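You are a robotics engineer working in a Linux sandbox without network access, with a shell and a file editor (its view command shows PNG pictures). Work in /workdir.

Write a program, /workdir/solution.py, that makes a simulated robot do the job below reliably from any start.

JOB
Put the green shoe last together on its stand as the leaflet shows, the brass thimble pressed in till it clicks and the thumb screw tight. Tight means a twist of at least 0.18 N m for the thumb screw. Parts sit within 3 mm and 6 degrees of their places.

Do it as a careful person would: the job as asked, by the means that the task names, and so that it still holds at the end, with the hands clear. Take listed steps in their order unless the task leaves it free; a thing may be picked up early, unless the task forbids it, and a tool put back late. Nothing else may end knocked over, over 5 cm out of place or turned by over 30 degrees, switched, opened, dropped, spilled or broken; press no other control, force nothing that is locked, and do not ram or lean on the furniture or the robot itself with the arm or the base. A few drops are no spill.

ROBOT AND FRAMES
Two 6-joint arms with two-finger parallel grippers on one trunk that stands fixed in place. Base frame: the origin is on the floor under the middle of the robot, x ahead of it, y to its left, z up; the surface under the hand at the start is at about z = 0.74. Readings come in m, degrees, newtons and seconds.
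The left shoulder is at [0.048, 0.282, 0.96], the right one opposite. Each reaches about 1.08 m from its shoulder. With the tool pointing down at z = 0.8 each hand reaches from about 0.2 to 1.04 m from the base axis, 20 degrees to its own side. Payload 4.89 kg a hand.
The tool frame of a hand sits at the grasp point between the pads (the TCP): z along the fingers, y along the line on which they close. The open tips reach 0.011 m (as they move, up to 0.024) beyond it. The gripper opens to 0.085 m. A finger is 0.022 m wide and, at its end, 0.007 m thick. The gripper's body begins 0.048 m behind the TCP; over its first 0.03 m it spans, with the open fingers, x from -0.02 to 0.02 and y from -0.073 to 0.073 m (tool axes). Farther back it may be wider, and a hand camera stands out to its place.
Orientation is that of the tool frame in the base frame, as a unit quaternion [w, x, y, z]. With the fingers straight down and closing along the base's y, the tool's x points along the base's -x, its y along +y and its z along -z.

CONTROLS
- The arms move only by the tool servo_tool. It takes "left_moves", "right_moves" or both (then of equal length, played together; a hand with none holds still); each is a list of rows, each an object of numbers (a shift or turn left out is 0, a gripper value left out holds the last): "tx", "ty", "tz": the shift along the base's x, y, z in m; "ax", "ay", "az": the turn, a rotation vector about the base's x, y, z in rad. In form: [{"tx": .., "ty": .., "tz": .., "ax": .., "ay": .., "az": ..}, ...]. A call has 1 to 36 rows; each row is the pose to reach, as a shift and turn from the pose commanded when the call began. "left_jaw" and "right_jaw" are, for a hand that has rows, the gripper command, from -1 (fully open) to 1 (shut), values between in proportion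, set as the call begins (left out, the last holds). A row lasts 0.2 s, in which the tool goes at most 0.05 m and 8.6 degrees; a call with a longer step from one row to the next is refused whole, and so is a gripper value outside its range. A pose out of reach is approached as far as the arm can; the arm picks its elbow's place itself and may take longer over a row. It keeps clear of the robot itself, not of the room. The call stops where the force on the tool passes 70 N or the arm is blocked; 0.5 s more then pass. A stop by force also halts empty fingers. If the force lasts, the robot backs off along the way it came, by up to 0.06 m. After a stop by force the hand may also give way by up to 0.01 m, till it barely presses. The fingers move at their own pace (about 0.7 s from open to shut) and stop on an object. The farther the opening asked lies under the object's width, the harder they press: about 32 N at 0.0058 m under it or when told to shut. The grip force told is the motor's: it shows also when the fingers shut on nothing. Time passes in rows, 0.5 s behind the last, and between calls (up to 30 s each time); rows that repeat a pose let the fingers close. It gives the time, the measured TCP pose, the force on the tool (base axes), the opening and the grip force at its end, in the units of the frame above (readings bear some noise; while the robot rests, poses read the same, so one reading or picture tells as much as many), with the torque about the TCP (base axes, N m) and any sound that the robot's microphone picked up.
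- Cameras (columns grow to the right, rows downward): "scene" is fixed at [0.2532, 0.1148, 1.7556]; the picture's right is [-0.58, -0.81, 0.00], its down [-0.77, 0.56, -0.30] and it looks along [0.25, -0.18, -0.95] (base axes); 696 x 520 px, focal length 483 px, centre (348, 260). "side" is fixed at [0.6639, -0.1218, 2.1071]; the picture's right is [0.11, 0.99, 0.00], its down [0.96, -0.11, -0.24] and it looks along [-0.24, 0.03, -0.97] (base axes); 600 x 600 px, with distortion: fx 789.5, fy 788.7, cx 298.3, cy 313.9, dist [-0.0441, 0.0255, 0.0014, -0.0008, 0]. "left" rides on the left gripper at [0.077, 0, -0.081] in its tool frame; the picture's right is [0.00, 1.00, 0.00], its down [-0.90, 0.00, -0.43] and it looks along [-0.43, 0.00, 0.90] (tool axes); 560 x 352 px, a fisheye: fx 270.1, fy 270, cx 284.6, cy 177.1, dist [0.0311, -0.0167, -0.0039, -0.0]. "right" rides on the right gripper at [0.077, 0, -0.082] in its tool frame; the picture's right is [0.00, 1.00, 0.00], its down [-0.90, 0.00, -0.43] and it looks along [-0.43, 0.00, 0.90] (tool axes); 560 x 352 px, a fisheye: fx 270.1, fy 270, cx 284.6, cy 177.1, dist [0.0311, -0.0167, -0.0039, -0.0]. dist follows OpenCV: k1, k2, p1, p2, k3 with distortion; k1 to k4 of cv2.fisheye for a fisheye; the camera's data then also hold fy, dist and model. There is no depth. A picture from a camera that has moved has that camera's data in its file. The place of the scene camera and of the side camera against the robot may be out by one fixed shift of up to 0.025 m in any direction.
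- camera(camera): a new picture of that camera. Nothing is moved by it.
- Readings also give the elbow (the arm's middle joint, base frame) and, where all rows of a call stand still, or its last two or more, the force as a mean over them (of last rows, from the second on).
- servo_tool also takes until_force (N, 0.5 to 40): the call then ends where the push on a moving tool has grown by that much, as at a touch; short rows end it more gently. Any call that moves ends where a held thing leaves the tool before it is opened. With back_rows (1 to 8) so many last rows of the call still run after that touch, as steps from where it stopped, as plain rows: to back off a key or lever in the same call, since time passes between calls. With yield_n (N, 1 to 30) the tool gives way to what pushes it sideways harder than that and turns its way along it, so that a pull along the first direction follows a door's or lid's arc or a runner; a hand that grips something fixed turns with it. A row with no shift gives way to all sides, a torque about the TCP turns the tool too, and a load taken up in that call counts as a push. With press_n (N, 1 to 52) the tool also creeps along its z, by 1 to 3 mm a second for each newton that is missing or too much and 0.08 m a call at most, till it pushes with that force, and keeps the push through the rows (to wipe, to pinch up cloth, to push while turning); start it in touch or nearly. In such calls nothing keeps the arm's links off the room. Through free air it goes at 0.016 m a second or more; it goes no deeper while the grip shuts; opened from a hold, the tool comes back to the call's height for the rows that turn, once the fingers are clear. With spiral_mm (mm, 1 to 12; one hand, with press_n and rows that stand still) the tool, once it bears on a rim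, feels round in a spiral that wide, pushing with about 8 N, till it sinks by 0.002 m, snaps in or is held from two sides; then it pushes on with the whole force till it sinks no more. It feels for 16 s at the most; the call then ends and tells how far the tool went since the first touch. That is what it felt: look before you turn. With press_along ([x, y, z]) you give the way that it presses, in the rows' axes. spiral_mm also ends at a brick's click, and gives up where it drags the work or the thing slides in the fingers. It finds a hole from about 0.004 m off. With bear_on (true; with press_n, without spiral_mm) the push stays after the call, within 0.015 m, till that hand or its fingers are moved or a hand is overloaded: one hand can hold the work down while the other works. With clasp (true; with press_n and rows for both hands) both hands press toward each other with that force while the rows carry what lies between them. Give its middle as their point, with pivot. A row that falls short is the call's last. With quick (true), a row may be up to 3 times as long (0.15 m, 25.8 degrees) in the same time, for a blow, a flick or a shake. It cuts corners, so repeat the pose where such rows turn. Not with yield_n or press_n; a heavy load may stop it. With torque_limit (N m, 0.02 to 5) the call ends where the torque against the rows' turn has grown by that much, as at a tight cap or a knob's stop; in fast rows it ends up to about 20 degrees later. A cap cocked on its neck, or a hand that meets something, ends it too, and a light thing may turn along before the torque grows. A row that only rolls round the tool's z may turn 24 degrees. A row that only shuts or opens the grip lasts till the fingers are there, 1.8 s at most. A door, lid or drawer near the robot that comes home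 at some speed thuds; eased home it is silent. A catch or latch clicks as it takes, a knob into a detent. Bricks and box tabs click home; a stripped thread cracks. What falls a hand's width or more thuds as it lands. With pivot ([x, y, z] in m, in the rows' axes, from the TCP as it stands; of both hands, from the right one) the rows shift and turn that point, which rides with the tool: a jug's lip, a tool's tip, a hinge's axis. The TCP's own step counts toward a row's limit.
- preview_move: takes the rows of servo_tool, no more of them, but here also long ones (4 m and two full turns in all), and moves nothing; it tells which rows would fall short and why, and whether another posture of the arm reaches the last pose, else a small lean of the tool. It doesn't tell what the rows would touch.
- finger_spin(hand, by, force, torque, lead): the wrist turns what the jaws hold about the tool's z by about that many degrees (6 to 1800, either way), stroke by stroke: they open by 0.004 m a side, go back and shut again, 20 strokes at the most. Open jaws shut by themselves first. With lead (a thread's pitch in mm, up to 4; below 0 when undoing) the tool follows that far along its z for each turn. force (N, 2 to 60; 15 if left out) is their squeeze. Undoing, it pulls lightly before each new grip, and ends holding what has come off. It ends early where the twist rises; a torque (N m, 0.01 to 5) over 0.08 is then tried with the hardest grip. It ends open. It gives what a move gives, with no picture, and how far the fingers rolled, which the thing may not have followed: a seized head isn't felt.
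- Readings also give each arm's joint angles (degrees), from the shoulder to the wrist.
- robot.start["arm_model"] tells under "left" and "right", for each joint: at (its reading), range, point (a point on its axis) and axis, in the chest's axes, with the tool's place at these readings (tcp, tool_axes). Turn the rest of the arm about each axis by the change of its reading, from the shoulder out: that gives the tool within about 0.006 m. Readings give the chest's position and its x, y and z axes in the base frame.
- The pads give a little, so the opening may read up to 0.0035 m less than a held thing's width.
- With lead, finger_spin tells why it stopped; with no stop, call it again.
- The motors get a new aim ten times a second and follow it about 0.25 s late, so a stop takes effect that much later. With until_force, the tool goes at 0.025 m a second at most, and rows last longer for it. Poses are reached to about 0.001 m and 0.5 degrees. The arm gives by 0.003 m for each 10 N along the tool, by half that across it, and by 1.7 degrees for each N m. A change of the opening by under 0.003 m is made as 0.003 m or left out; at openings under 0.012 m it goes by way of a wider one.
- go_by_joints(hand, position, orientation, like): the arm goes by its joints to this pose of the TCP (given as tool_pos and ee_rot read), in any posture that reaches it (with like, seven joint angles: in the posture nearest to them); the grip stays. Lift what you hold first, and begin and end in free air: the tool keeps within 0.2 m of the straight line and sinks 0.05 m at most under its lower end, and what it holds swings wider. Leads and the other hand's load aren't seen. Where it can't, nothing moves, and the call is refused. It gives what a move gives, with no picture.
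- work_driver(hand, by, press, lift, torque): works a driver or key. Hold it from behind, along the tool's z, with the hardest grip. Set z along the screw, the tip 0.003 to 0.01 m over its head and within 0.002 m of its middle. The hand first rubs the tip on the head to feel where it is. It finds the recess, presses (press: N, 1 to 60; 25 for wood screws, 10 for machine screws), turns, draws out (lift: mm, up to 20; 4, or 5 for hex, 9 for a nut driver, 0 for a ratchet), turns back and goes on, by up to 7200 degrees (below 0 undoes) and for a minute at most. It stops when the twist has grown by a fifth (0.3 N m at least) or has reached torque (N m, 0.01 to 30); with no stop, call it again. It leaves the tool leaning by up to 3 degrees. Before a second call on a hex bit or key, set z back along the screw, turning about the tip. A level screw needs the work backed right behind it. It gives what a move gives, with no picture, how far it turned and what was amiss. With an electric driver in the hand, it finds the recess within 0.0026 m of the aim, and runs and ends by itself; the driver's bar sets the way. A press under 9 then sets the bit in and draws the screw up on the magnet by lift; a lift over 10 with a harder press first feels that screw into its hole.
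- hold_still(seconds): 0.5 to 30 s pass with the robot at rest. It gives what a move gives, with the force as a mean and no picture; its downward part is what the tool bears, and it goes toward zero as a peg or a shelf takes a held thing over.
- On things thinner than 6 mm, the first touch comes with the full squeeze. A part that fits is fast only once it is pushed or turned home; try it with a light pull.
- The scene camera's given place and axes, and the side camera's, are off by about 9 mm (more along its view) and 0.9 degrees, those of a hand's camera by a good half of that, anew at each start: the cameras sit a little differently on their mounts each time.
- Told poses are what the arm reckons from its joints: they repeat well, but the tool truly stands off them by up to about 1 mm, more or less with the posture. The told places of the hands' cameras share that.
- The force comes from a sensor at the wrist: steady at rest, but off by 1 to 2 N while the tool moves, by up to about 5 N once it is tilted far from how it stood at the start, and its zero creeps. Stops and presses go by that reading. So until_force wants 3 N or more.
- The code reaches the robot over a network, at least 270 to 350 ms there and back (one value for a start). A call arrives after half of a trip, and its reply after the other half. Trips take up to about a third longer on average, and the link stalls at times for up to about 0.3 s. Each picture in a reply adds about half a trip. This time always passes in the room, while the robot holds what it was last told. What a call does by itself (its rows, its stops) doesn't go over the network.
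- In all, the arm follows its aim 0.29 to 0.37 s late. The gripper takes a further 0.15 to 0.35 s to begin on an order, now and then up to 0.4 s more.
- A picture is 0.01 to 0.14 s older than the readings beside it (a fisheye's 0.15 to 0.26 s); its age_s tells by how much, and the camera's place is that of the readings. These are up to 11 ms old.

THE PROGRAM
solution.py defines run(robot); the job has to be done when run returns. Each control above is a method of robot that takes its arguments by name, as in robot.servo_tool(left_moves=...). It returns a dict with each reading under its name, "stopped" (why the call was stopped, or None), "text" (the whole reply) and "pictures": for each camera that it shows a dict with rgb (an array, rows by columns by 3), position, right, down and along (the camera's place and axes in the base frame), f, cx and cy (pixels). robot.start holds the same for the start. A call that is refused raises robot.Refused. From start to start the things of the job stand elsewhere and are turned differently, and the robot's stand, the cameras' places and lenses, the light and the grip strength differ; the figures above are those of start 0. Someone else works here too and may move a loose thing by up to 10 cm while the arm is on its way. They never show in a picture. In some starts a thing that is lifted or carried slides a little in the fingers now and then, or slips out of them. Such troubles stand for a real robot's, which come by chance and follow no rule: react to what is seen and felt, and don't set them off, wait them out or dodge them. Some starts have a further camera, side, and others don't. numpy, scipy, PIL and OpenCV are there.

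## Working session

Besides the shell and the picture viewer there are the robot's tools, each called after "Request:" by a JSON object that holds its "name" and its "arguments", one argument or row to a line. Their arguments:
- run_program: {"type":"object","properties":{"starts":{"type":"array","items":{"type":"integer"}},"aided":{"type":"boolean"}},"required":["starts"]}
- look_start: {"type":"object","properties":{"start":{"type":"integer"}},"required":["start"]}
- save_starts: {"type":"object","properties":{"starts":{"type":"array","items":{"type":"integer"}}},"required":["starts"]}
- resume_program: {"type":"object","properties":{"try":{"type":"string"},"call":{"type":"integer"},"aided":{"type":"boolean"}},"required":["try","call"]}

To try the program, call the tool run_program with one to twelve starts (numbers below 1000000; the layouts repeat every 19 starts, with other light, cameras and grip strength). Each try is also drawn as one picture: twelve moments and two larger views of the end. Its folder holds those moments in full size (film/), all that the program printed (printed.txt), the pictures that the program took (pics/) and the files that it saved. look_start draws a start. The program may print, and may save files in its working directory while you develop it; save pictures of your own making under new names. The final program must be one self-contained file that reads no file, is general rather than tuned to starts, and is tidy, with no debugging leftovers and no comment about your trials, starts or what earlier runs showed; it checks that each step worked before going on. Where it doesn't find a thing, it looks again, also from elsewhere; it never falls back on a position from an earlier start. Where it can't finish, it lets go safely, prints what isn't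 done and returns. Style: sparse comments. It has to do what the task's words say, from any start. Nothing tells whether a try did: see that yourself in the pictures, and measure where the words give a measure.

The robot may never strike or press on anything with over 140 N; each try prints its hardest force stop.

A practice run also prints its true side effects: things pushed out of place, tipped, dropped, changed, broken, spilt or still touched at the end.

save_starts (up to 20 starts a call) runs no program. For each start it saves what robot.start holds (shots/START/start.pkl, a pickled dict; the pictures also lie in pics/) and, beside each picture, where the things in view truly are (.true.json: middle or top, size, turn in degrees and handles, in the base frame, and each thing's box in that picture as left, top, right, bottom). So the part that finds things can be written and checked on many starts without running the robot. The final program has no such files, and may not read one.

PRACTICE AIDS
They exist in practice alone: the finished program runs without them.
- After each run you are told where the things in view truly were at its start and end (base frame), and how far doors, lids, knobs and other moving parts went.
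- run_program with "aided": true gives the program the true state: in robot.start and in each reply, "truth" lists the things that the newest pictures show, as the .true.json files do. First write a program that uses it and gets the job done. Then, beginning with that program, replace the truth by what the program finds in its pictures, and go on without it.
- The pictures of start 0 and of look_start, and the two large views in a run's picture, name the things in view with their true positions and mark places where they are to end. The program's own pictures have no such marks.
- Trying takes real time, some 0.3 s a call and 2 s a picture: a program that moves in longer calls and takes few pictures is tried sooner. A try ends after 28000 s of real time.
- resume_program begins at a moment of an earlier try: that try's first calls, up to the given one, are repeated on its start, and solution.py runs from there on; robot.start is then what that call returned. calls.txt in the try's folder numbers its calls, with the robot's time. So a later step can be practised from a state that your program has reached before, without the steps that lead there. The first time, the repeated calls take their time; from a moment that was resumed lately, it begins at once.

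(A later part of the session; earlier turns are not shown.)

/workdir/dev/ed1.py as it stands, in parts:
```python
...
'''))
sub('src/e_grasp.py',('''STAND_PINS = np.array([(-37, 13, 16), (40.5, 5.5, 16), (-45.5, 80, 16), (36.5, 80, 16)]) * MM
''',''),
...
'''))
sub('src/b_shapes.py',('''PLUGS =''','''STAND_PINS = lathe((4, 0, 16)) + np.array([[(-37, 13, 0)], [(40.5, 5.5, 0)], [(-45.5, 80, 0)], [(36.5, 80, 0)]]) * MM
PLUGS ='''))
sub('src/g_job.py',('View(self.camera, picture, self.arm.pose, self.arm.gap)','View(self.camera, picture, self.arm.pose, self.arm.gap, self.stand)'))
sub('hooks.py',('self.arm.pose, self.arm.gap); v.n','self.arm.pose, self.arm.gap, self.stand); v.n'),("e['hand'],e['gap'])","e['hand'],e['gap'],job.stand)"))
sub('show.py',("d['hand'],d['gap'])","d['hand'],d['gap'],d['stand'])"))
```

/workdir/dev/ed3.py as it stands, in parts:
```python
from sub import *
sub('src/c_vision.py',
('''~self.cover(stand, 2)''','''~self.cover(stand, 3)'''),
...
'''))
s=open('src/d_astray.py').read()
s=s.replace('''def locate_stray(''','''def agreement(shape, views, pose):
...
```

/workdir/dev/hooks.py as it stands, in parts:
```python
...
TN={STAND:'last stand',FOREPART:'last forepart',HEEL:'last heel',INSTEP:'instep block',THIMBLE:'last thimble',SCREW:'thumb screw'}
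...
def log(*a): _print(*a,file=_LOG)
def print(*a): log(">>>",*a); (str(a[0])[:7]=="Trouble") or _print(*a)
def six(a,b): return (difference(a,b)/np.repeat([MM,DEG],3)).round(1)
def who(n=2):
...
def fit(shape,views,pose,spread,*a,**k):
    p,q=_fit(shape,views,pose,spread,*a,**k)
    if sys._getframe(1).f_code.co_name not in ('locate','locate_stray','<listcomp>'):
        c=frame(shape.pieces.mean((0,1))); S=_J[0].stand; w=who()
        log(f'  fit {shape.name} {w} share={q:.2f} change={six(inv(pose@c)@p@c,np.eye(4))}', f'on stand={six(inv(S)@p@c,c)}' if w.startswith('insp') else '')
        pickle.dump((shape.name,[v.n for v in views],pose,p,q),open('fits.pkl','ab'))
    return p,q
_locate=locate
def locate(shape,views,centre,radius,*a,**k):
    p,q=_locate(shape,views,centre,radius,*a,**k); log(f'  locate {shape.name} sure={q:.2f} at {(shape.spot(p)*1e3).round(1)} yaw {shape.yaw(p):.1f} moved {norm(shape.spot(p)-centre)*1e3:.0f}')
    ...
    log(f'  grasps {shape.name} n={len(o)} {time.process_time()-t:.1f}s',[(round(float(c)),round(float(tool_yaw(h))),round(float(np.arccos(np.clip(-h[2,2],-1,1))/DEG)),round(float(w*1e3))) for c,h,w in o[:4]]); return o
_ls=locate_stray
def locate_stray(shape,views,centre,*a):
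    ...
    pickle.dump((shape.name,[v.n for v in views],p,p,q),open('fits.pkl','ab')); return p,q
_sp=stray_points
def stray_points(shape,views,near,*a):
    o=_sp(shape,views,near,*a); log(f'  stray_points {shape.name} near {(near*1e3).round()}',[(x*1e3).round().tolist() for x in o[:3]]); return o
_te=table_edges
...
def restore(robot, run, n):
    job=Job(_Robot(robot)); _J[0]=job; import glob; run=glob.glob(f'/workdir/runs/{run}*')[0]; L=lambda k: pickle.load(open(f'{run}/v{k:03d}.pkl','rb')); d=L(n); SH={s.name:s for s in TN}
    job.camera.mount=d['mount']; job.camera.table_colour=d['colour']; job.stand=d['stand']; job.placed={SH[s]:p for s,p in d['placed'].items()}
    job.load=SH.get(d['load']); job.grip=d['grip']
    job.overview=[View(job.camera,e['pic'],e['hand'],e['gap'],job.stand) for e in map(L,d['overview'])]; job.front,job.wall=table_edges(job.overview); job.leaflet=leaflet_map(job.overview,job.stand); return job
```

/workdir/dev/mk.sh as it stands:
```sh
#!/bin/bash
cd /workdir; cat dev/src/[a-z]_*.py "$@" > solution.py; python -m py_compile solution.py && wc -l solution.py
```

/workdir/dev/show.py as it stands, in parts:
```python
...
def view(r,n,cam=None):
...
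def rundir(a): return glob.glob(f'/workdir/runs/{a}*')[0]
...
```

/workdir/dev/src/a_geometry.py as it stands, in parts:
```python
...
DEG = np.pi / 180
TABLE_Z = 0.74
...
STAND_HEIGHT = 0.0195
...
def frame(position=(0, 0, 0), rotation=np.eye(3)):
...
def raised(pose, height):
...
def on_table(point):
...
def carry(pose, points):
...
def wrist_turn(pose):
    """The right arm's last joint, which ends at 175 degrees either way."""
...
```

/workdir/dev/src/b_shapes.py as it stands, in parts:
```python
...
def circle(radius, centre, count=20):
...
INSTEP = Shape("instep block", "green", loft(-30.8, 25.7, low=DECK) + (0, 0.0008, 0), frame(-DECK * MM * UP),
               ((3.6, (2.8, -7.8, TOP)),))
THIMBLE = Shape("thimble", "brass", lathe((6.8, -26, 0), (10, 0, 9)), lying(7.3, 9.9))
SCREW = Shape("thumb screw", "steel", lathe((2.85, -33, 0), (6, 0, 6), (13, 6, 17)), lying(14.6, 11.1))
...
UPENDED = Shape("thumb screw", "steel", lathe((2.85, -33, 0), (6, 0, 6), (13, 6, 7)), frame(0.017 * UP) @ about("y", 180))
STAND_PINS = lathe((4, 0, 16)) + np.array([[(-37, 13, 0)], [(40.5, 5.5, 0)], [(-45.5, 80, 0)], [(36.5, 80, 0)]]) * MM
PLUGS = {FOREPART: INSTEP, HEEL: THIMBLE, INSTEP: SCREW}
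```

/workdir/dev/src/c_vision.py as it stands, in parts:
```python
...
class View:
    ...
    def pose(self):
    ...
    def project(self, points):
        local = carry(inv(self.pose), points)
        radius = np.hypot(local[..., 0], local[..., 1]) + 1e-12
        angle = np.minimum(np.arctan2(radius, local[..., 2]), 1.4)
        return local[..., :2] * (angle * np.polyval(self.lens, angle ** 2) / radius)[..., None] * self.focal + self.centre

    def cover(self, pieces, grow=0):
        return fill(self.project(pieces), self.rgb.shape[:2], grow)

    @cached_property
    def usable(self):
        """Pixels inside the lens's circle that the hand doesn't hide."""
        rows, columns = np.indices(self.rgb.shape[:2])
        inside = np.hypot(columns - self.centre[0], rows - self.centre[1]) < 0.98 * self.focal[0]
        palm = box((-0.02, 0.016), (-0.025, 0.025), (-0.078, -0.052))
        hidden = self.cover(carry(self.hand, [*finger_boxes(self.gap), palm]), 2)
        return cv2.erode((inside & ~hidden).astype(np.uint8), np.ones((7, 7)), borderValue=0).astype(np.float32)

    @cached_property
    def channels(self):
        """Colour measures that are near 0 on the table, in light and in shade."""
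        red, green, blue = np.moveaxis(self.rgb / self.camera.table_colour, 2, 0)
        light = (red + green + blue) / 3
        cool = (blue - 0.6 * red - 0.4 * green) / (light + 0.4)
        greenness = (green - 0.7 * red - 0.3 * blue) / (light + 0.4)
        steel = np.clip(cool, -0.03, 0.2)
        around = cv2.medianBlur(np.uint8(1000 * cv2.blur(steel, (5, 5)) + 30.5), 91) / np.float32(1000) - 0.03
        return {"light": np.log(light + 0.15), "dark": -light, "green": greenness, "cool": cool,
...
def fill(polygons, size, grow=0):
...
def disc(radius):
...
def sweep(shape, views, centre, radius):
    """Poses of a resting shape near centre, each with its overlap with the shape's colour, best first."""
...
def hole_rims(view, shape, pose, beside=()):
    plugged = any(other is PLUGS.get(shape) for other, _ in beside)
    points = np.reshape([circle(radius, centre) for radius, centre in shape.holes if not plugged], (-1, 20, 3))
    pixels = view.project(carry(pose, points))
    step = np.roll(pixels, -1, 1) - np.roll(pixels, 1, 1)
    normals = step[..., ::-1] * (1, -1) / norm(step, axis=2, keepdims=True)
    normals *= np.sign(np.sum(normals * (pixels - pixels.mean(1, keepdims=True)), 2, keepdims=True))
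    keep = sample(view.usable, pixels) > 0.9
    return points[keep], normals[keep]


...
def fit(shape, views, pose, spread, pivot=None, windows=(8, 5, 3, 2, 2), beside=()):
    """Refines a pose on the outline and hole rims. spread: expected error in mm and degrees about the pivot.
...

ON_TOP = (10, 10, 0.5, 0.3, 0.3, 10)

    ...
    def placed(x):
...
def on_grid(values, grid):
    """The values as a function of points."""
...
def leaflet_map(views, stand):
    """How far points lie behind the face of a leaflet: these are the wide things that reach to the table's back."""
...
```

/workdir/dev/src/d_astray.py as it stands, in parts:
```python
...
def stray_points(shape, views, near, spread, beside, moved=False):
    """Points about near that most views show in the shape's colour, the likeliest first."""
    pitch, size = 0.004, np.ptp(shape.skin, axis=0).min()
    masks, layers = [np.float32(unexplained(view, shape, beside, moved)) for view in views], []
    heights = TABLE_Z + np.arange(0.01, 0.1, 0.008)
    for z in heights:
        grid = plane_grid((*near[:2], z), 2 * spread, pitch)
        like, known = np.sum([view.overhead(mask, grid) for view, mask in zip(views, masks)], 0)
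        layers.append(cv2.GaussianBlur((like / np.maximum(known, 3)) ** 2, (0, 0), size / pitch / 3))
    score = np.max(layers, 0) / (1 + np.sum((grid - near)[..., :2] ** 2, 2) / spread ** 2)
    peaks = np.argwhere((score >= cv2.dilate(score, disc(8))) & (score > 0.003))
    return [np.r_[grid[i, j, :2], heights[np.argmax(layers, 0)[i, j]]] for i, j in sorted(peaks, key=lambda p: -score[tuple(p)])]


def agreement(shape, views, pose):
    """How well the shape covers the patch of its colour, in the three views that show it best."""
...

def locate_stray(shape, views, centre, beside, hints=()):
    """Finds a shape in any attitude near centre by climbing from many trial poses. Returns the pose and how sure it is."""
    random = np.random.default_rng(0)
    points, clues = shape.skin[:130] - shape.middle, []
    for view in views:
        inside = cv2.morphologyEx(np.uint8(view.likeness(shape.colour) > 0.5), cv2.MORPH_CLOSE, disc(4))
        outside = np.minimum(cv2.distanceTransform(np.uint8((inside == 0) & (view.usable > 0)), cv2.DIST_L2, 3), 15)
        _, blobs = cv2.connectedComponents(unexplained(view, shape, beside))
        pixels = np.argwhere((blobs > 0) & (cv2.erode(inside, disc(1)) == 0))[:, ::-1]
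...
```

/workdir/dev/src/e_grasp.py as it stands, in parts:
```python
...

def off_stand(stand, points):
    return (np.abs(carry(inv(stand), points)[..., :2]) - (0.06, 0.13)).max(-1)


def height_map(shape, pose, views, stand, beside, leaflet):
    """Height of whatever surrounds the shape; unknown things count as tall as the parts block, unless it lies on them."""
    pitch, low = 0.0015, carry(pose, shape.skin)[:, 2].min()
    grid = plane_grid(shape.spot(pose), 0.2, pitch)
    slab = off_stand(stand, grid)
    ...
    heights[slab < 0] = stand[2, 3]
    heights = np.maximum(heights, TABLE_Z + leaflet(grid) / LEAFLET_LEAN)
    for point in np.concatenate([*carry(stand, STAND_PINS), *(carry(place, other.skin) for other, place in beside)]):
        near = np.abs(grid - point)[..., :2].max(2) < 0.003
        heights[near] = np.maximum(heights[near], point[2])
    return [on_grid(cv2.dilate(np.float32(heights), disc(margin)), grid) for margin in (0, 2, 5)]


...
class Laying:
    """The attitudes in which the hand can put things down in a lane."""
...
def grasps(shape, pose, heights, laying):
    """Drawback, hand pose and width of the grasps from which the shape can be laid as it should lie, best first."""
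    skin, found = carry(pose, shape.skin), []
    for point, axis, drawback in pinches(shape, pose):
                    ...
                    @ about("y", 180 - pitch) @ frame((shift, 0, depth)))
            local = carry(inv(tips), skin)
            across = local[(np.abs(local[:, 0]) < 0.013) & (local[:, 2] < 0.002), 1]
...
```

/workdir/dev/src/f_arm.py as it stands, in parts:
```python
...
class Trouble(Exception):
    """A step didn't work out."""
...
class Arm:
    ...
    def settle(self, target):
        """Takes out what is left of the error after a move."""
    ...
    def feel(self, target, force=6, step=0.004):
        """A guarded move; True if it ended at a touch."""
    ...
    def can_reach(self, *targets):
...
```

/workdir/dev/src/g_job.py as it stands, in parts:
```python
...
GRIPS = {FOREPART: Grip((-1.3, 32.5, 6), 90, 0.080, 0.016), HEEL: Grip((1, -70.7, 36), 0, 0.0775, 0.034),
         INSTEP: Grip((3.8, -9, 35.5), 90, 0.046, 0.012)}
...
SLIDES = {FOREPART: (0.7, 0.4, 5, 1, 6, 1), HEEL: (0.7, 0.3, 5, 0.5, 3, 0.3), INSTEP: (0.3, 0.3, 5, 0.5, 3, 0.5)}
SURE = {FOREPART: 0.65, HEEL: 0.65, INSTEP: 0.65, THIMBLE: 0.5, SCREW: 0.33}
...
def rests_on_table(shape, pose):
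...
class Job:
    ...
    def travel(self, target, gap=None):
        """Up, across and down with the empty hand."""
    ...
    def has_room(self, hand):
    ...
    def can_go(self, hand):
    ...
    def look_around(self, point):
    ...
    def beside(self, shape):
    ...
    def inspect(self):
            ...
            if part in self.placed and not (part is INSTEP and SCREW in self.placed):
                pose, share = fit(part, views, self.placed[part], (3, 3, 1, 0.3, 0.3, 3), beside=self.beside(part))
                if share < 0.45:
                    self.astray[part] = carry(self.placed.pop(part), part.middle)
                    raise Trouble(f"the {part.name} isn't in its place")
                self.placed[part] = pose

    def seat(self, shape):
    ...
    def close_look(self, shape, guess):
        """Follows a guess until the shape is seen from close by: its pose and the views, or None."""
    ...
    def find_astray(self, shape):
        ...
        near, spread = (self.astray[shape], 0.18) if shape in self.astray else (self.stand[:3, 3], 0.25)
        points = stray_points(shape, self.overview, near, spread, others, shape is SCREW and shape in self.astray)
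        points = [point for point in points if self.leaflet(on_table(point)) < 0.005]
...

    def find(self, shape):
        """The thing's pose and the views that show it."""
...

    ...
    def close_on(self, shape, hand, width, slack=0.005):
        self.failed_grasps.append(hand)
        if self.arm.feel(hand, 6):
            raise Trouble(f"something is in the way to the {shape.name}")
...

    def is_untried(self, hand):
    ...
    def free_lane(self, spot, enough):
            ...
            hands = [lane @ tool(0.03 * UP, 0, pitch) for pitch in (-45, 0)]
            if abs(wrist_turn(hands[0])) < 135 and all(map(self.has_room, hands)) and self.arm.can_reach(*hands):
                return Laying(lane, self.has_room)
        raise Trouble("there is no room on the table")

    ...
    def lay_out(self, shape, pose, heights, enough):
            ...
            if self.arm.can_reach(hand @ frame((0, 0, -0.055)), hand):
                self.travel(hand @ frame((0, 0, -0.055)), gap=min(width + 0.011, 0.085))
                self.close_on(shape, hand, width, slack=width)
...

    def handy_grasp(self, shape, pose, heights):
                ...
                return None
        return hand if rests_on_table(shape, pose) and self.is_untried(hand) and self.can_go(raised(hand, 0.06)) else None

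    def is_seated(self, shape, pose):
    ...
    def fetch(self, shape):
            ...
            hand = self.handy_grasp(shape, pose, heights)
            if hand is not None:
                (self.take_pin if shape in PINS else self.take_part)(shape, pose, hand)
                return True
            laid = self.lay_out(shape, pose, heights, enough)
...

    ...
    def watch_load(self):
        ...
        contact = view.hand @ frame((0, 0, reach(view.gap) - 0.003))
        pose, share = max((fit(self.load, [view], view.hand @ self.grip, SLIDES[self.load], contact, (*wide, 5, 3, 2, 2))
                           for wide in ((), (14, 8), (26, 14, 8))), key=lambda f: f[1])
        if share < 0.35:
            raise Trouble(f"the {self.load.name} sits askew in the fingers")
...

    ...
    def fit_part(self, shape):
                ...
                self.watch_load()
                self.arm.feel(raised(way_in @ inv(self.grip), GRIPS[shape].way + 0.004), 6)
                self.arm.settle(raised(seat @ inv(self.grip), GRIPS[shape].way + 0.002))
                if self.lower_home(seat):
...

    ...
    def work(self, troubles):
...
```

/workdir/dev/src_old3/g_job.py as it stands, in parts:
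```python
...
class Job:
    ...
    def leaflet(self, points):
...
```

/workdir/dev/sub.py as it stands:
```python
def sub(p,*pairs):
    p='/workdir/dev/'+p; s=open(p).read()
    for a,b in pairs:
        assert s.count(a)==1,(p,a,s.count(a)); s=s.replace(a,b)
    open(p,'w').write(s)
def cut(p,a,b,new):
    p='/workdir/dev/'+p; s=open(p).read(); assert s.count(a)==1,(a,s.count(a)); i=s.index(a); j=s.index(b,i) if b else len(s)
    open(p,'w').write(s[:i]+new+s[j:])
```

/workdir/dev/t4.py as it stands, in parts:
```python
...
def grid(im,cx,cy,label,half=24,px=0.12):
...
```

```bash
cd /workdir/dev; python - <<'E'
from sub import *
sub('src/c_vision.py',('fill(self.project(pieces), self.rgb','fill(map(self.project, pieces), self.rgb'))
E
time python tg5.py
```

```text
026_start72#0 tilt 76 centre [12.  8.  9.]
      stray a=0.43 e=29 t=92 | lieT a=0.59 e=3 t=75 | upT a=0.48 e=22 t=180
026_start72#1 tilt 90 centre [-20.  24.  85.]
      stray a=0.00 e=146 t=61 | lieT a=0.12 e=32 t=75 | upT a=0.07 e=39 t=180
027_start76#0 tilt 180 cands [3, 307, 207, 239, 321] centre [  4.   0. -15.]
      stray a=0.73 e=1 t=179 | lieT a=0.55 e=19 t=75 | upT a=0.84 e=2 t=180
027_start76#1 tilt 75 cands [18, 190, 345, 242, 120] centre [  0. -12.   7.]
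      stray a=0.50 e=10 t=49 | lieT a=0.36 e=33 t=75 | upT a=0.38 e=19 t=180 | lieS a=0.65 e=2 t=75 | upS a=0.52 e=25 t=180
027_start78#0 tilt 180 cands [2, 381, 269, 363, 474] centre [  0.   0. -15.]
      stray a=0.82 e=10 t=178 | lieT a=0.53 e=26 t=75 | upT a=0.88 e=1 t=180
027_start78#1 tilt 90 cands [18] centre [ 12. -12.   5.]
      stray a=0.71 e=3 t=94 | lieT a=0.62 e=5 t=75 | upT a=0.50 e=22 t=180
027_start78#2 tilt 76 cands [17] centre [  8. -12.   9.]
      stray a=0.69 e=1 t=75 | lieT a=0.65 e=0 t=75 | upT a=0.54 e=24 t=180
027_start80#0 tilt 75 cands [17, 365, 46, 393, 322] centre [ 4. 12. 17.]
      stray a=0.40 e=2 t=73 | lieT a=0.37 e=2 t=75 | upT a=0.22 e=25 t=180
027_start81#0 tilt 180 cands [1, 304, 241, 296, 82] centre [  0.   0. -15.]
      stray a=0.75 e=2 t=178 | lieT a=0.56 e=19 t=75 | upT a=0.88 e=1 t=180
027_start81#1 tilt 75 cands [24, 155, 246, 235, 354] centre [  8. -12.  15.]
      stray a=0.24 e=5 t=75 | lieT a=0.37 e=26 t=75 | upT a=0.32 e=20 t=180 | lieS a=0.43 e=1 t=75 | upS a=0.31 e=27 t=180
027_start83#0 tilt 180 cands [3, 309, 488, 443, 318] centre [  0.   0. -15.]
      stray a=0.67 e=3 t=171 | lieT a=0.55 e=21 t=75 | upT a=0.88 e=1 t=180
027_start84#0 tilt 66 cands [618, 876, 781, 664, 699] centre [12. -4. 61.]
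      stray a=0.00 e=147 t=89 | lieT a=0.10 e=11 t=75 | upT a=0.12 e=44 t=180
027_start85#0 tilt 75 cands [15, 306, 207, 243, 251] centre [16. -4.  9.]
      stray a=0.53 e=3 t=78 | lieT a=0.51 e=2 t=75 | upT a=0.42 e=23 t=180
real	0m58.367s
user	0m57.658s
sys	0m1.053s
```

```bash
cd /workdir/runs; grep -h -i -E "other arm|can't reach|short" 027_*/log.txt | cut -c1-330 | sort | uniq -c | sort -rn | head -12; grep -n -E "lane|Trouble" 027_start83/log.txt | head -8 | cut -c1-200;  grep -n -B3 "can't reach" 027_start77/log.txt 027_start78/log.txt | cut -c1-260 | head -16
```

```text
     18 >>> Trouble: the hand can't reach its aim
      1   975s travel<take_pin [] ok=True off=[-0.2  0.2 43.7] z=0.8556 F=[1.1, 1.4, 1.5] gap=0.0405 right hand out of reach, approached as far as the arm can: row 1 (row 1: the arm would meet the other arm; short by 0.022 m and 0.0 degrees) 
      1   974s travel<take_pin [] ok=True off=[-0.2  0.3 43.8] z=0.8557 F=[1.1, 1.7, 1.7] gap=0.0405 right hand out of reach, approached as far as the arm can: row 10 (row 10: the arm would meet the other arm; short by 0.008 m and 0.0 degrees) 
      1   875s travel<take_pin [] ok=True off=[ 0.  -0.1 40.3] z=0.8522 F=[1.1, 2.1, 2.7] gap=0.0405 right hand out of reach, approached as far as the arm can: row 1 (row 1: the arm would meet the other arm; short by 0.02 m and 0.0 degrees) 
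      1   874s travel<take_pin [] ok=True off=[ 0.  -0.  40.3] z=0.8522 F=[1.5, 2.1, 2.4] gap=0.0405 right hand out of reach, approached as far as the arm can: row 10 (row 10: the arm would meet the other arm; short by 0.005 m and 0.0 degrees) 
      1   774s travel<take_pin [] ok=True off=[-0.2 -0.2 43.9] z=0.8558 F=[1.4, 1.3, 1.8] gap=0.0405 right hand out of reach, approached as far as the arm can: row 1 (row 1: the arm would meet the other arm; short by 0.022 m and 0.0 degrees) 
      1   772s travel<take_pin [] ok=True off=[-0.1 -0.1 43.9] z=0.8558 F=[1.6, 1.5, 1.8] gap=0.0405 right hand out of reach, approached as far as the arm can: row 10 (row 10: the arm would meet the other arm; short by 0.008 m and 0.0 degrees) 
      1   676s travel<take_pin [] ok=True off=[-0.1  0.3 42.8] z=0.8547 F=[1.6, 1.7, 2.3] gap=0.0401 right hand out of reach, approached as far as the arm can: row 1 (row 1: the arm would meet the other arm; short by 0.021 m and 0.0 degrees) 
      1   674s travel<take_pin [] ok=True off=[-0.4  0.6 42.7] z=0.8546 F=[1.5, 2.0, 2.1] gap=0.0401 right hand out of reach, approached as far as the arm can: row 10 (row 10: the arm would meet the other arm; short by 0.006 m and 0.0 degrees) 
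      1   2061s travel<take_pin [] ok=True off=[ 0.1 -0.1 38.1] z=0.8499 F=[1.8, 1.8, 1.4] gap=0.0405 right hand out of reach, approached as far as the arm can: row 1 (row 1: the arm would meet the other arm; short by 0.038 m and 0.0 degrees) 
      1   2060s travel<take_pin [] ok=True off=[ 0.1 -0.  37.9] z=0.8497 F=[1.7, 1.8, 1.7] gap=0.0405 right hand out of reach, approached as far as the arm can: row 11 (row 11: the arm would meet the other arm; short by 0.038 m and 0.0 degrees) 
      1   1962s travel<take_pin [] ok=True off=[-0.4 -0.  41.6] z=0.8535 F=[1.3, 1.0, 1.4] gap=0.0401 right hand out of reach, approached as far as the arm can: row 1 (row 1: the arm would meet the other arm; short by 0.021 m and 0.0 degrees) 
81:  lane from [328.  16.] to [324. 108.] yaw 55 room 0.070 hands 624 0.2s
105:>>> Trouble: DROP
121:  lane from [306.  45.] to [344.  68.] yaw 125 room 0.065 hands 633 0.2s
134:>>> Trouble: the hand can't reach its aim
147:>>> Trouble: the hand can't reach its aim
160:>>> Trouble: the hand can't reach its aim
173:>>> Trouble: the hand can't reach its aim
186:>>> Trouble: the hand can't reach its aim
027_start77/log.txt-145-  fit forepart watch_load<fit_part share=0.43 change=[  0.5   1.2  -3.  -14.2  -2.2  -0.3] 
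027_start77/log.txt-146-  fit forepart watch_load<fit_part share=0.41 change=[  0.5   1.2  -2.9 -14.2  -2.1  -0.3] 
027_start77/log.txt-147-  1002s fit_part<work [6] ok=False off=[ 0.3 -0.1  8.1] z=0.8045 F=[0.4, 2.2, 1.1] gap=0.0784 
027_start77/log.txt:148:>>> Trouble: the hand can't reach its aim
--
027_start78/log.txt-166-  locate thumb screw sure=0.39 at [ 331.4 -187.4  740. ] yaw -50.3 moved 13
027_start78/log.txt-167-  crowding 0.0 yaw -50
027_start78/log.txt-168-  908s close_on<take_pin [] ok=True off=[0. 0. 0.] z=0.7685 F=[-0.6, -1.3, -1.0] gap=0.0259 
027_start78/log.txt:169:>>> Trouble: the hand can't reach its aim
--
027_start78/log.txt-197-  locate thumb screw sure=0.40 at [ 324.  -213.5  740. ] yaw -63.1 moved 1
027_start78/log.txt-198-  crowding 0.0 yaw -63
027_start78/log.txt-199-  1156s close_on<take_pin [] ok=True off=[0.1 0.  0.1] z=0.7688 F=[-0.4, -1.1, 0.3] gap=0.0255 
027_start78/log.txt:200:>>> Trouble: the hand can't reach its aim
```

```bash
cd /workdir/dev; cat > ed4.py <<'E'
from sub import *
sub('src/b_shapes.py',
('''    @cached_property
    def skin(self):
        """Points all over its sides, the most scattered ones first."""
        points = np.linspace(self.pieces[:, :20], self.pieces[:, 20:], 9).reshape(-1, 3)
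''','''    @cached_property
    def body(self):
        """Points that fill it densely."""
        rings = np.linspace(self.pieces[:, :20], self.pieces[:, 20:], 7)
        return np.linspace(rings[..., :10, :], rings[..., 10:, :], 13).reshape(-1, 3)

    @cached_property
    def skin(self):
        """Points all over its sides, the most scattered ones first."""
        points = np.linspace(self.pieces[:, :20], self.pieces[:, 20:], 9).reshape(-1, 3)
'''))
sub('src/c_vision.py',
('''    plugged = any(other is PLUGS.get(shape) for other, _ in beside)
    points = np.reshape([circle(radius, centre) for radius, centre in shape.holes if not plugged], (-1, 20, 3))
''','''    hidden = any(other is PLUGS.get(shape) for other, _ in beside) or -view.pose[:3, 2] @ pose[:3, 2] < 0.3
    points = np.reshape([circle(radius, centre) for radius, centre in shape.holes if not hidden], (-1, 20, 3))
'''))
sub('src/e_grasp.py',
('''    for point in np.concatenate([*carry(stand, STAND_PINS), *(carry(place, other.skin) for other, place in beside)]):
        near = np.abs(grid - point)[..., :2].max(2) < 0.003
        heights[near] = np.maximum(heights[near], point[2])
    return [on_grid(cv2.dilate(np.float32(heights), disc(margin)), grid) for margin in (0, 2, 5)]
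''','''    points = np.concatenate([*carry(stand, STAND_PINS), *(carry(place, other.body) for other, place in beside)])
    cells = np.round((points - grid[0, 0])[:, :2] / pitch).astype(int).clip(0, len(grid) - 1)
    np.maximum.at(heights, tuple(cells.T), points[:, 2])
    heights = grey_closing(np.float32(heights), 6)
    return [on_grid(cv2.dilate(heights, disc(margin)), grid) for margin in (1, 3, 6)]
'''),
('''    skin, found = carry(pose, shape.skin), []''','''    body, found = carry(pose, shape.body), []'''),
('''carry(inv(tips), skin)''','''carry(inv(tips), body)'''))
s=open('src/d_astray.py').read()
s+='''
def locate_stray_screw(views, point, centre, stand, hints):
    """The screw mirrors too much for its outline to decide, so the ways in which it can rest are tried as well."""
    tops = [TABLE_Z, stand[2, 3]] if off_stand(stand, point) < 0.005 else [TABLE_Z]
    poses = [(form, sweep(form, views, np.r_[point[:2], z], 0.025)[0][1]) for form in (SCREW, UPENDED) for z in tops]
    poses += [(SCREW, pose) for pose in (locate_stray(SCREW, views, centre, (), hints)[0], *hints)]
    return max(((pose, agreement(form, views, pose)) for form, pose in poses), key=lambda find: find[1])
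'''
open('src/d_astray.py','w').write(s.replace('\n\n\ndef locate_stray_screw','\n\n\ndef locate_stray_screw'))
E
python ed4.py; tail -c 900 src/d_astray.py | head -8; grep -n -E "locate_stray|stray_points|Trouble|true in hand" ../runs/027_start77/log.txt | cut -c1-250 | head -30
```

```text
pe, views, pose, (4, 4, 4, 8, 8, 8), None, (8, 6, 4, 3, 2, 2), beside) for pose in starts]
    costs = cost(Rotation.from_matrix([pose[:3, :3] for pose, _ in fits]), np.array([carry(pose, shape.middle) for pose, _ in fits]))
    return fits[np.argmax([share - 0.03 * loss for (_, share), loss in zip(fits, costs)])]

def locate_stray_screw(views, point, centre, stand, hints):
    """The screw mirrors too much for its outline to decide, so the ways in which it can rest are tried as well."""
    tops = [TABLE_Z, stand[2, 3]] if off_stand(stand, point) < 0.005 else [TABLE_Z]
    poses = [(form, sweep(form, views, np.r_[point[:2], z], 0.025)[0][1]) for form in (SCREW, UPENDED) for z in tops]
13:  look 21 watch_load<take_part true in hand [ 7.9 -0.8 -1.5] tilt 1 yaw-hand 90
17:  look 22 watch_load<fit_part true in hand [ 8.  -0.7 -1.7] tilt 1 yaw-hand 90
22:  look 23 watch_load<lower_home true in hand [ 7.3 -0.3 -2.2] tilt 0 yaw-hand 90
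37:  look 29 watch_load<take_part true in hand [ 1.7  5.6 21. ] tilt 1 yaw-hand 0
41:  look 30 watch_load<fit_part true in hand [ 1.3  5.4 20.2] tilt 1 yaw-hand -0
46:  look 31 watch_load<lower_home true in hand [ 1.6  5.4 20.4] tilt 1 yaw-hand -0
60:  look 36 watch_load<take_part true in hand [-5.8  2.2 10.9] tilt 0 yaw-hand -90
65:>>> Trouble: the hand was stopped: stopped in row 20 (right hand): the held thing left the tool; the commanded pose is now the measured one
69:  stray_points instep block near [456. -66. 856.] [[396.0, -77.0, 766.0], [584.0, -97.0, 774.0], [604.0, -157.0, 806.0]]
70:  stray_points instep block near [396. -77. 766.] [[396.0, -77.0, 766.0], [476.0, -25.0, 838.0], [472.0, -149.0, 838.0]]
71:  locate_stray instep block sure=0.40 middle [389.3 -77.7 754.5] z-axis [ 0.05  0.06 -1.  ] y-axis [-0.19 -0.98 -0.07] low 0.7411 TRUE [0.389, -0.078, 0.753] tilt 177
72:  stray_points instep block near [804. 151. 766.] []
73:  stray_points instep block near [632. 295. 830.] [[652.0, 335.0, 782.0]]
74:  locate_stray instep block sure=0.18 middle [655.4 340.1 779.6] z-axis [-0.32 -0.76 -0.57] y-axis [-0.33 -0.48  0.81] low 0.7481 TRUE [0.389, -0.078, 0.753] tilt 177
78:>>> Trouble: something is in the way to the instep block
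82:  stray_points instep block near [456. -66. 856.] [[388.0, -77.0, 758.0], [600.0, -157.0, 814.0], [588.0, 23.0, 774.0]]
83:  stray_points instep block near [388. -77. 758.] [[388.0, -77.0, 758.0], [464.0, -153.0, 838.0]]
84:  locate_stray instep block sure=0.38 middle [376.7 -75.9 755.8] z-axis [-0.27  0.16 -0.95] y-axis [-0.12 -0.98 -0.14] low 0.7399 TRUE [0.376, -0.076, 0.755] tilt 160
85:  stray_points instep block near [480. 295. 838.] [[480.0, 367.0, 838.0], [404.0, 375.0, 838.0]]
86:  locate_stray instep block sure=0.13 middle [504.2 413.1 780.3] z-axis [0.02 1.   0.05] y-axis [-0.94  0.04 -0.34] low 0.7453 TRUE [0.376, -0.076, 0.755] tilt 160
87:  stray_points instep block near [432. 295. 838.] [[448.0, 371.0, 838.0], [356.0, 375.0, 830.0]]
88:  locate_stray instep block sure=0.30 middle [475.7 413.7 770.9] z-axis [0.03 1.   0.04] y-axis [ 0.87 -0.05  0.48] low 0.7388 TRUE [0.376, -0.076, 0.755] tilt 160
92:>>> Trouble: the instep block wasn't found
96:  stray_points instep block near [456. -66. 856.] [[388.0, -73.0, 758.0], [584.0, -93.0, 774.0], [600.0, -161.0, 814.0]]
97:  stray_points instep block near [388. -73. 758.] [[384.0, -73.0, 766.0], [464.0, -25.0, 838.0], [468.0, -149.0, 838.0]]
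98:  locate_stray instep block sure=0.38 middle [376.7 -76.  755.9] z-axis [-0.26  0.16 -0.95] y-axis [-0.12 -0.98 -0.14] low 0.7400 TRUE [0.376, -0.076, 0.755] tilt 160
99:  stray_points instep block near [800. 151. 766.] []
100:  stray_points instep block near [632. 295. 830.] [[652.0, 335.0, 782.0]]
101:  locate_stray instep block sure=0.17 middle [652.8 341.2 782.2] z-axis [-0.47 -0.7  -0.55] y-axis [-0.35 -0.42  0.84] low 0.7509 TRUE [0.376, -0.076, 0.755] tilt 160
105:>>> Trouble: the instep block wasn't found
```

```bash
cd /workdir/dev; cat > ed5.py <<'E'
from sub import *
s=open('src/d_astray.py').read()
s=s[:s.index('\ndef locate_stray_screw')]+'''

def identify(shape, views, point, seat, beside):
    """The pose of a stray thing near the point, which may be its seat, and how sure that is."""
    centre = next((at for at in stray_points(shape, views, point, 0.04, beside) if norm(at - point) < 0.04), point)
    off_seat = centre - carry(seat, shape.middle)
    if shape in (THIMBLE, SCREW) and norm(off_seat[:2]) < 0.006 and off_seat[2] > 0:
        return seat, 1.0
    pose, sure = locate_stray(shape, views, centre, beside, [seat] if norm(off_seat) < 0.03 else [])
    if shape is not SCREW:
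        return pose, sure
    # The screw mirrors too much for its outline to decide, so the ways in which it can rest compete by their overlap.
    tops = [TABLE_Z, TABLE_Z + STAND_HEIGHT] if off_stand(views[0].stand, point) < 0.005 else [TABLE_Z]
    poses = [(form, sweep(form, views, np.r_[point[:2], z], 0.025)[0][1]) for form in (SCREW, UPENDED) for z in tops]
    return max(((pose, agreement(form, views, pose)) for form, pose in [(SCREW, pose), *poses]), key=lambda find: find[1])
'''
s=s.replace("beside, hints=()):","beside, hints):").replace("np.arange(0.01, 0.1, 0.008)","np.arange(0.01, 0.11, 0.008)")
open('src/d_astray.py','w').write(s)
sub('src/e_grasp.py',('''def off_stand(stand, points):
    return (np.abs(carry(inv(stand), points)[..., :2]) - (0.06, 0.13)).max(-1)


''',''))
s=open('src/b_shapes.py').read()
open('src/b_shapes.py','w').write(s+'''

def off_stand(stand, points):
    return (np.abs(carry(inv(stand), points)[..., :2]) - (0.06, 0.13)).max(-1)

''')
cut('src/g_job.py','''        points = stray_points(shape, self.overview, near''','''    def find(self, shape):''','''        points = stray_points(shape, self.overview, near, spread, others, moved=shape in self.astray)
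        best = 0.33, None, None
        for point in [point for point in points if self.leaflet(on_table(point)) < 0.005][:3]:
            views = self.look_around(point)
            if len(views) > 1:
                pose, sure = identify(shape, views, point, self.seat(shape), others)
                best = max(best, (sure, pose, views), key=lambda find: find[0])
            if best[0] > 0.5:
                break
        _, pose, views = best
        return views and (rests_on_table(shape, pose) and self.close_look(shape, pose) or (pose, views))

''')
sub('src/g_job.py',
('''                pose, share = fit(part, views, self.placed[part], (3, 3, 1, 0.3, 0.3, 3), beside=self.beside(part))
                if share < 0.45:
                    self.astray[part] = carry(self.placed.pop(part), part.middle)
                    raise Trouble(f"the {part.name} isn't in its place")
                self.placed[part] = pose
''','''                pose, share = refit(part, views, self.placed[part], (3, 3, 1, 0.3, 0.3, 3), beside=self.beside(part))
                if share > 0.45:
                    self.placed[part] = pose
                elif not self.astray:
                    self.astray[part] = carry(self.placed.pop(part), part.middle)
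                    raise Trouble(f"the {part.name} isn't in its place")
'''),
('''        pose, share = max((fit(self.load, [view], view.hand @ self.grip, SLIDES[self.load], contact, (*wide, 5, 3, 2, 2))
                           for wide in ((), (14, 8), (26, 14, 8))), key=lambda f: f[1])
''','''        pose, share = refit(self.load, [view], view.hand @ self.grip, SLIDES[self.load], contact)
'''),
('''                self.arm.feel(raised(way_in @ inv(self.grip), GRIPS[shape].way + 0.004), 6)
                self.arm.settle(''','''                if not self.arm.feel(raised(way_in @ inv(self.grip), GRIPS[shape].way + 0.004), 6):
                    self.arm.settle('''),
('''        self.failed_grasps.append(hand)
        if self.arm.feel''','''        if self.arm.feel'''),
('''                self.travel(hand @ frame((0, 0, -0.055)), gap''','''                self.failed_grasps.append(hand)
                self.travel(hand @ frame((0, 0, -0.055)), gap'''),
('''            if hand is not None:
''','''            if hand is not None:
                self.failed_grasps.append(hand)
'''),
('''        return hand if rests_on_table(shape, pose) and self.is_untried(hand) and self.can_go(raised(hand, 0.06)) else None
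''','''        if rests_on_table(shape, pose) and self.is_untried(hand) and self.has_room(raised(hand, 0.06)):
            return hand if self.arm.can_reach(hand @ frame((0, 0, -0.06)), hand) else None
        return None
'''),
('''            if abs(wrist_turn(hands[0])) < 135 and all(map(self.has_room, hands)) and self.arm.can_reach(*hands):
                return Laying(lane, self.has_room)
''','''            if abs(wrist_turn(hands[0])) < 135 and all(map(self.has_room, hands)):
                if self.arm.can_reach(hands[0] @ frame((0, 0, -0.08)), *hands):
                    return Laying(lane, self.has_room)
'''))
sub('src/c_vision.py',('''ON_TOP = (10''','''def refit(shape, views, pose, spread, pivot=None, beside=()):
    """Like fit, for a shape that may have moved much."""
    fits = [fit(shape, views, pose, spread, pivot, (*wide, 5, 3, 2, 2), beside) for wide in ((), (14, 8), (26, 14, 8))]
    return max(fits, key=lambda found: found[1])


ON_TOP = (10'''))
sub('hooks.py',("def stray_points(shape,views,near,*a):\n    o=_sp(shape,views,near,*a)","def stray_points(shape,views,near,*a,**k):\n    o=_sp(shape,views,near,*a,**k)"),
('''_sp=stray_points''','''_id=identify
def identify(shape,views,point,*a):
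    p,q=_id(shape,views,point,*a); log(f'  identify {shape.name} sure={q:.2f} middle {(carry(p,shape.middle)*1e3).round(1)} tilt {np.arccos(np.clip(p[2,2],-1,1))/DEG:.0f} views {[v.n for v in views]}',*[f"TRUE {t['centre']} tilt {t['tilt']}" for t in views[-1].truth or [] if t['name']==TN[shape]])
    pickle.dump((shape.name,[v.n for v in views],p,p,q),open('fits.pkl','ab')); return p,q
_sp=stray_points'''),
('''_locate=locate
''','''_refit=refit
def refit(shape,views,pose,*a,**k):
    p,q=_refit(shape,views,pose,*a,**k); c=frame(shape.pieces.mean((0,1))); S=_J[0].stand; w=who()
    log(f'  fit {shape.name} {w} share={q:.2f} change={six(inv(pose@c)@p@c,np.eye(4))}', f'on stand={six(inv(S)@p@c,c)}' if w.startswith('insp') else '')
    pickle.dump((shape.name,[v.n for v in views],pose,p,q),open('fits.pkl','ab')); return p,q
_locate=locate
'''),("('locate','locate_stray','<listcomp>')","('locate','locate_stray','<listcomp>','refit')"))
s=open('hooks.py').read(); a=s.index('_ls=locate_stray'); b=s.index('_id=identify'); open('hooks.py','w').write(s[:a]+s[b:])
E
python ed5.py; cat > tg6.py <<'E'
from tg3 import *
r=rundir('027_start77')
for f in fits(r):
    if f[0]=='instep block' and len(f[1])>3:
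        V=[view(r,n) for n in f[1]]; d=V[0].d; others=[(SH[n],p) for n,p in d['placed'].items()]; t=V[-1].truth.get('instep block')
        seat=d['placed']['forepart'] if 'forepart' in d['placed'] else d['stand']
        p,q=identify(INSTEP,V,carry(f[3],INSTEP.middle),seat,others)
        print(f[1][0],'old',round(f[4],2),'new',round(q,2),(carry(p,INSTEP.middle)*1e3).round(),round(np.arccos(p[2,2])/DEG),t and (t['centre'],t['tilt']))
        if f[1][0]>110: break
E
python tg6.py
```

```text
46 old 0.4 new 0.74 [389. -78. 755.] 176 ([0.389, -0.078, 0.753], 177)
56 old 0.18 new 0.33 [654. 341. 783.] 128 ([0.389, -0.078, 0.753], 177)
69 old 0.38 new 0.73 [377. -76. 756.] 162 ([0.376, -0.076, 0.755], 160)
74 old 0.13 new 0.25 [522. 427. 761.] 11 ([0.376, -0.076, 0.755], 160)
79 old 0.3 new 0.37 [475. 414. 769.] 87 ([0.376, -0.076, 0.755], 160)
94 old 0.38 new 0.72 [377. -76. 756.] 162 ([0.376, -0.076, 0.755], 160)
104 old 0.17 new 0.34 [654. 341. 782.] 124 ([0.376, -0.076, 0.755], 160)
118 old 0.19 new 0.75 [377. -76. 756.] 162 ([0.376, -0.076, 0.755], 160)
```

```bash
cd /workdir/dev; python - <<'E'
from sub import *
sub('src/g_job.py',("best = 0.33, None, None","best = max(0.7 * SURE[shape], 0.3), None, None"),("            if best[0] > 0.5:","            if best[0] > 0.55:"))
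sub('hooks.py',("job.leaflet=leaflet_map(job.overview,job.stand); return job","""job.leaflet=leaflet_map(job.overview,job.stand)
    V=[View(job.camera,e['pic'],e['hand'],e['gap'],None) for e in map(L,range(13))]; job.first_surveys={1:V[:7],0:V[7:]}; return job"""))
E
cat cn.sh; cat r5.py | head -30; sed -n 60,80p ../runs/027_start77/log.txt | cut -c1-220; ./cn.sh 027_start77 37
```

```text
#!/bin/bash
grep camera /workdir/runs/$1*/calls.txt | sed -n "$(($2+1))p"
def run(robot):
    job=restore(robot,'021_start33',39); a=job.arm
    for shape in (THIMBLE,SCREW):
      guess=None
      for k,(h,v) in enumerate([(0.012,0.008),(0.1,0.025),(0.012,0.025),(0.1,0.008),(0.04,0.008)]*2):
        try:
            found=guess is not None and job.close_look(shape,guess)
            if not found: job.survey(); found=job.find(shape)
            pose,views=found
            H=height_map(shape,pose,views+best_views(job.overview,shape.spot(pose),3),job.stand,job.beside(shape),job.leaflet)
            L=Laying(level((0.5,-0.36,TABLE_Z),90+37*k%60-30)); _,hand,width=grasps(shape,pose,H,L)[0]
            job.travel(hand@frame((0,0,-0.055)),gap=width+0.011); job.close_on(shape,hand,width,slack=width); job.lift(shape,pose)
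            p=raised(L.best(shape,job.grip,a.gap)[0],h); job.travel(p)
            d=frame((0.0,-v,0)) if k<5 else frame((v,0,0)); P=[np.linalg.matrix_power(d,i)@p for i in (1,2,3,4,4,4,4,4,4,4,4,4,4,4,4)]
            a.follow(P,0.05); job.load=None; a.jaws(0.05); job.rise(); job.travel(tool((0.46,-0.36,1.0),0,-10),gap=0.085); w=job.look()
            t=[t for t in w.truth if t['name']==TN[shape]]
            c=np.array(t[0]['centre']); log('RESULT',shape.name,h,v,'y' if k<5 else 'x',((c-carry(P[2]@job.grip,shape.middle))[:2]*1e3).round(),t[0]['tilt'])
            guess=locate(shape,[w],np.r_[c[:2],TABLE_Z],0.02)[0]; job.astray[shape]=c
        except (Trouble,IndexError) as e: log('RESULT',e); guess=None; job.free_hand()
  look 36 watch_load<take_part true in hand [-5.8  2.2 10.9] tilt 0 yaw-hand -90
  fit instep block watch_load<take_part share=0.85 change=[-0.1 -0.3  0.3  0.  -0.3  0.1] 
  fit instep block watch_load<take_part share=0.86 change=[-0.1 -0.3  0.3  0.1 -0.3  0.1] 
  fit instep block watch_load<take_part share=0.86 change=[-0.1 -0.3  0.3  0.1 -0.3  0.1] 
  247s convey<convey [] ok=False off=[-13.8  17.5  -1.7] z=0.8563 F=[0.8, 0.0, 0.6] gap=0.0 stopped in row 20 (right hand): the held thing left the tool; the commanded pose is now the measured one stopped in row 20 (righ
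>>> Trouble: the hand was stopped: stopped in row 20 (right hand): the held thing left the tool; the commanded pose is now the measured one
  fit stand inspect<work share=0.95 change=[ 0.2  0.1 -2.4 -0.1 -0.   0. ] on stand=[ 0.2  0.1 -2.4 -0.1 -0.   0. ]
  fit forepart inspect<work share=0.82 change=[-1.7  2.  -0.1  0.1 -0.  -2.4] on stand=[-1.1  2.   0.3  0.3 -0.4 -2.2]
  fit heel inspect<work share=0.93 change=[-7.5  2.8  0.1 -0.2 -0.  -1.9] on stand=[-7.2  2.4  0.9 -0.5 -0.  -2.1]
  stray_points instep block near [456. -66. 856.] [[396.0, -77.0, 766.0], [584.0, -97.0, 774.0], [604.0, -157.0, 806.0]]
  stray_points instep block near [396. -77. 766.] [[396.0, -77.0, 766.0], [476.0, -25.0, 838.0], [472.0, -149.0, 838.0]]
  locate_stray instep block sure=0.40 middle [389.3 -77.7 754.5] z-axis [ 0.05  0.06 -1.  ] y-axis [-0.19 -0.98 -0.07] low 0.7411 TRUE [0.389, -0.078, 0.753] tilt 177
  stray_points instep block near [804. 151. 766.] []
  stray_points instep block near [632. 295. 830.] [[652.0, 335.0, 782.0]]
  locate_stray instep block sure=0.18 middle [655.4 340.1 779.6] z-axis [-0.32 -0.76 -0.57] y-axis [-0.33 -0.48  0.81] low 0.7481 TRUE [0.389, -0.078, 0.753] tilt 177
  lane from [389. -78.] to [ 340. -260.] yaw -55 room 0.084 hands 748 0.2s
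  grasps instep block n=230 0.1s [(115, -11, 30, 16), (116, -11, 45, 4), (118, -11, 30, 14), (119, -11, 45, 0)]
  392s close_on<lay_out [6] ok=False off=[ 5.8 -1.4 10.9] z=0.7832 F=[0.8, -0.2, 0.6] gap=0.0268 
>>> Trouble: something is in the way to the instep block
  fit stand inspect<work share=0.96 change=[-0.1 -0.1 -2.4 -0.  -0.  -0. ] on stand=[-0.1 -0.1 -2.4 -0.  -0.  -0. ]
  fit forepart inspect<work share=0.87 change=[-0.1  0.1  0.3 -0.1 -0.  -0. ] on stand=[-1.   2.1  0.6  0.2 -0.4 -2.2]
122 259.2 s camera
```

```bash
cd /workdir/dev; cat >> hooks.py <<'E'
def go(job,until=lambda job: False,most=5,first=1):
    class Done(Exception): pass
    sl=job.steps_left
    def steps():
        if until(job): raise Done
        return sl()
    job.steps_left=steps
    for troubles in range(first,first+most):
        try: job.work(troubles); break
        except Done: break
        except (Trouble, job.robot.Refused) as t: print(f"Trouble: {t}")
E
cat > r8.py <<'E'
def run(robot):
    job=restore(robot,'027_start77',37); job.astray[INSTEP]=np.array([.456,-.066,.856]); job.load=None
    go(job,lambda job: INSTEP in job.placed)
E
./mk.sh dev/hooks.py dev/r8.py; sed -n 118,123p ../runs/027_start77/calls.txt
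```

```text
1641 solution.py
118 250.4 s servo_tool
119 252.0 s servo_tool
120 256.4 s servo_tool
121 258.8 s servo_tool
122 259.2 s camera
123 261.8 s servo_tool
```

Request:
{"name": "resume_program", "arguments": {
  "try": "027_start77",
  "call": 120,
  "aided": true
}}

```text
start 77: the program ran to its end; ended at 803 s after 268 calls; force stops 0; side effects: none; picture: runs/028_start77/film.png
truly, at the start (base frame, m): last stand middle [0.475, -0.09, 0.757], turned -180.0 degrees; last forepart middle [0.386, -0.363, 0.762], turned 38.0 degrees; last heel middle [0.291, 0.109, 0.77], turned 10.0 degrees; instep block middle [0.5, 0.122, 0.753], turned -55.0 degrees; last thimble middle [0.383, 0.07, 0.749], turned -151.0 degrees; thumb screw middle [0.26, -0.055, 0.749], turned 148.0 degrees; leaflet middle [0.663, -0.12, 0.873], turned -91.0 degrees; side panel middle [0.457, 0.236, 0.757], turned -90.0 degrees; toe cap middle [0.532, 0.28, 0.757], turned -90.0 degrees; overlay board middle [0.445, 0.28, 0.748], turned -90.0 degrees; eyestay middle [0.4, 0.28, 0.757], turned 0.0 degrees; side panel middle [0.457, 0.324, 0.757], turned 90.0 degrees; eyestay middle [0.35, 0.28, 0.757], turned 0.0 degrees
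truly, at the end (base frame, m): last stand middle [0.475, -0.09, 0.757], turned 180.0 degrees; last forepart middle [0.478, -0.132, 0.78], turned 178.0 degrees; last heel middle [0.481, -0.028, 0.788], turned 178.0 degrees; instep block middle [0.318, -0.323, 0.753], turned -16.0 degrees; last thimble middle [0.383, 0.07, 0.749], turned -151.0 degrees; thumb screw middle [0.26, -0.055, 0.749], turned 148.0 degrees; parts block middle [0.329, -0.09, 0.761], turned -89.0 degrees; stitching pallet middle [0.44, 0.52, 0.752], turned -90.0 degrees; clamp button middle [0.28, 0.46, 0.746], turned -90.0 degrees; leaflet middle [0.663, -0.12, 0.873], turned -91.0 degrees; mesh vamp middle [0.44, 0.77, 0.759], turned -90.0 degrees; side panel middle [0.457, 0.324, 0.757], turned 90.0 degrees; vamp rest middle [0.435, 0.77, 0.748], turned -90.0 degrees; leaflet middle [0.734, 0.52, 0.873], turned -90.0 degrees; eyestay middle [0.4, 0.28, 0.757], turned 0.0 degrees; eyestay middle [0.35, 0.28, 0.757], turned 0.0 degrees
```

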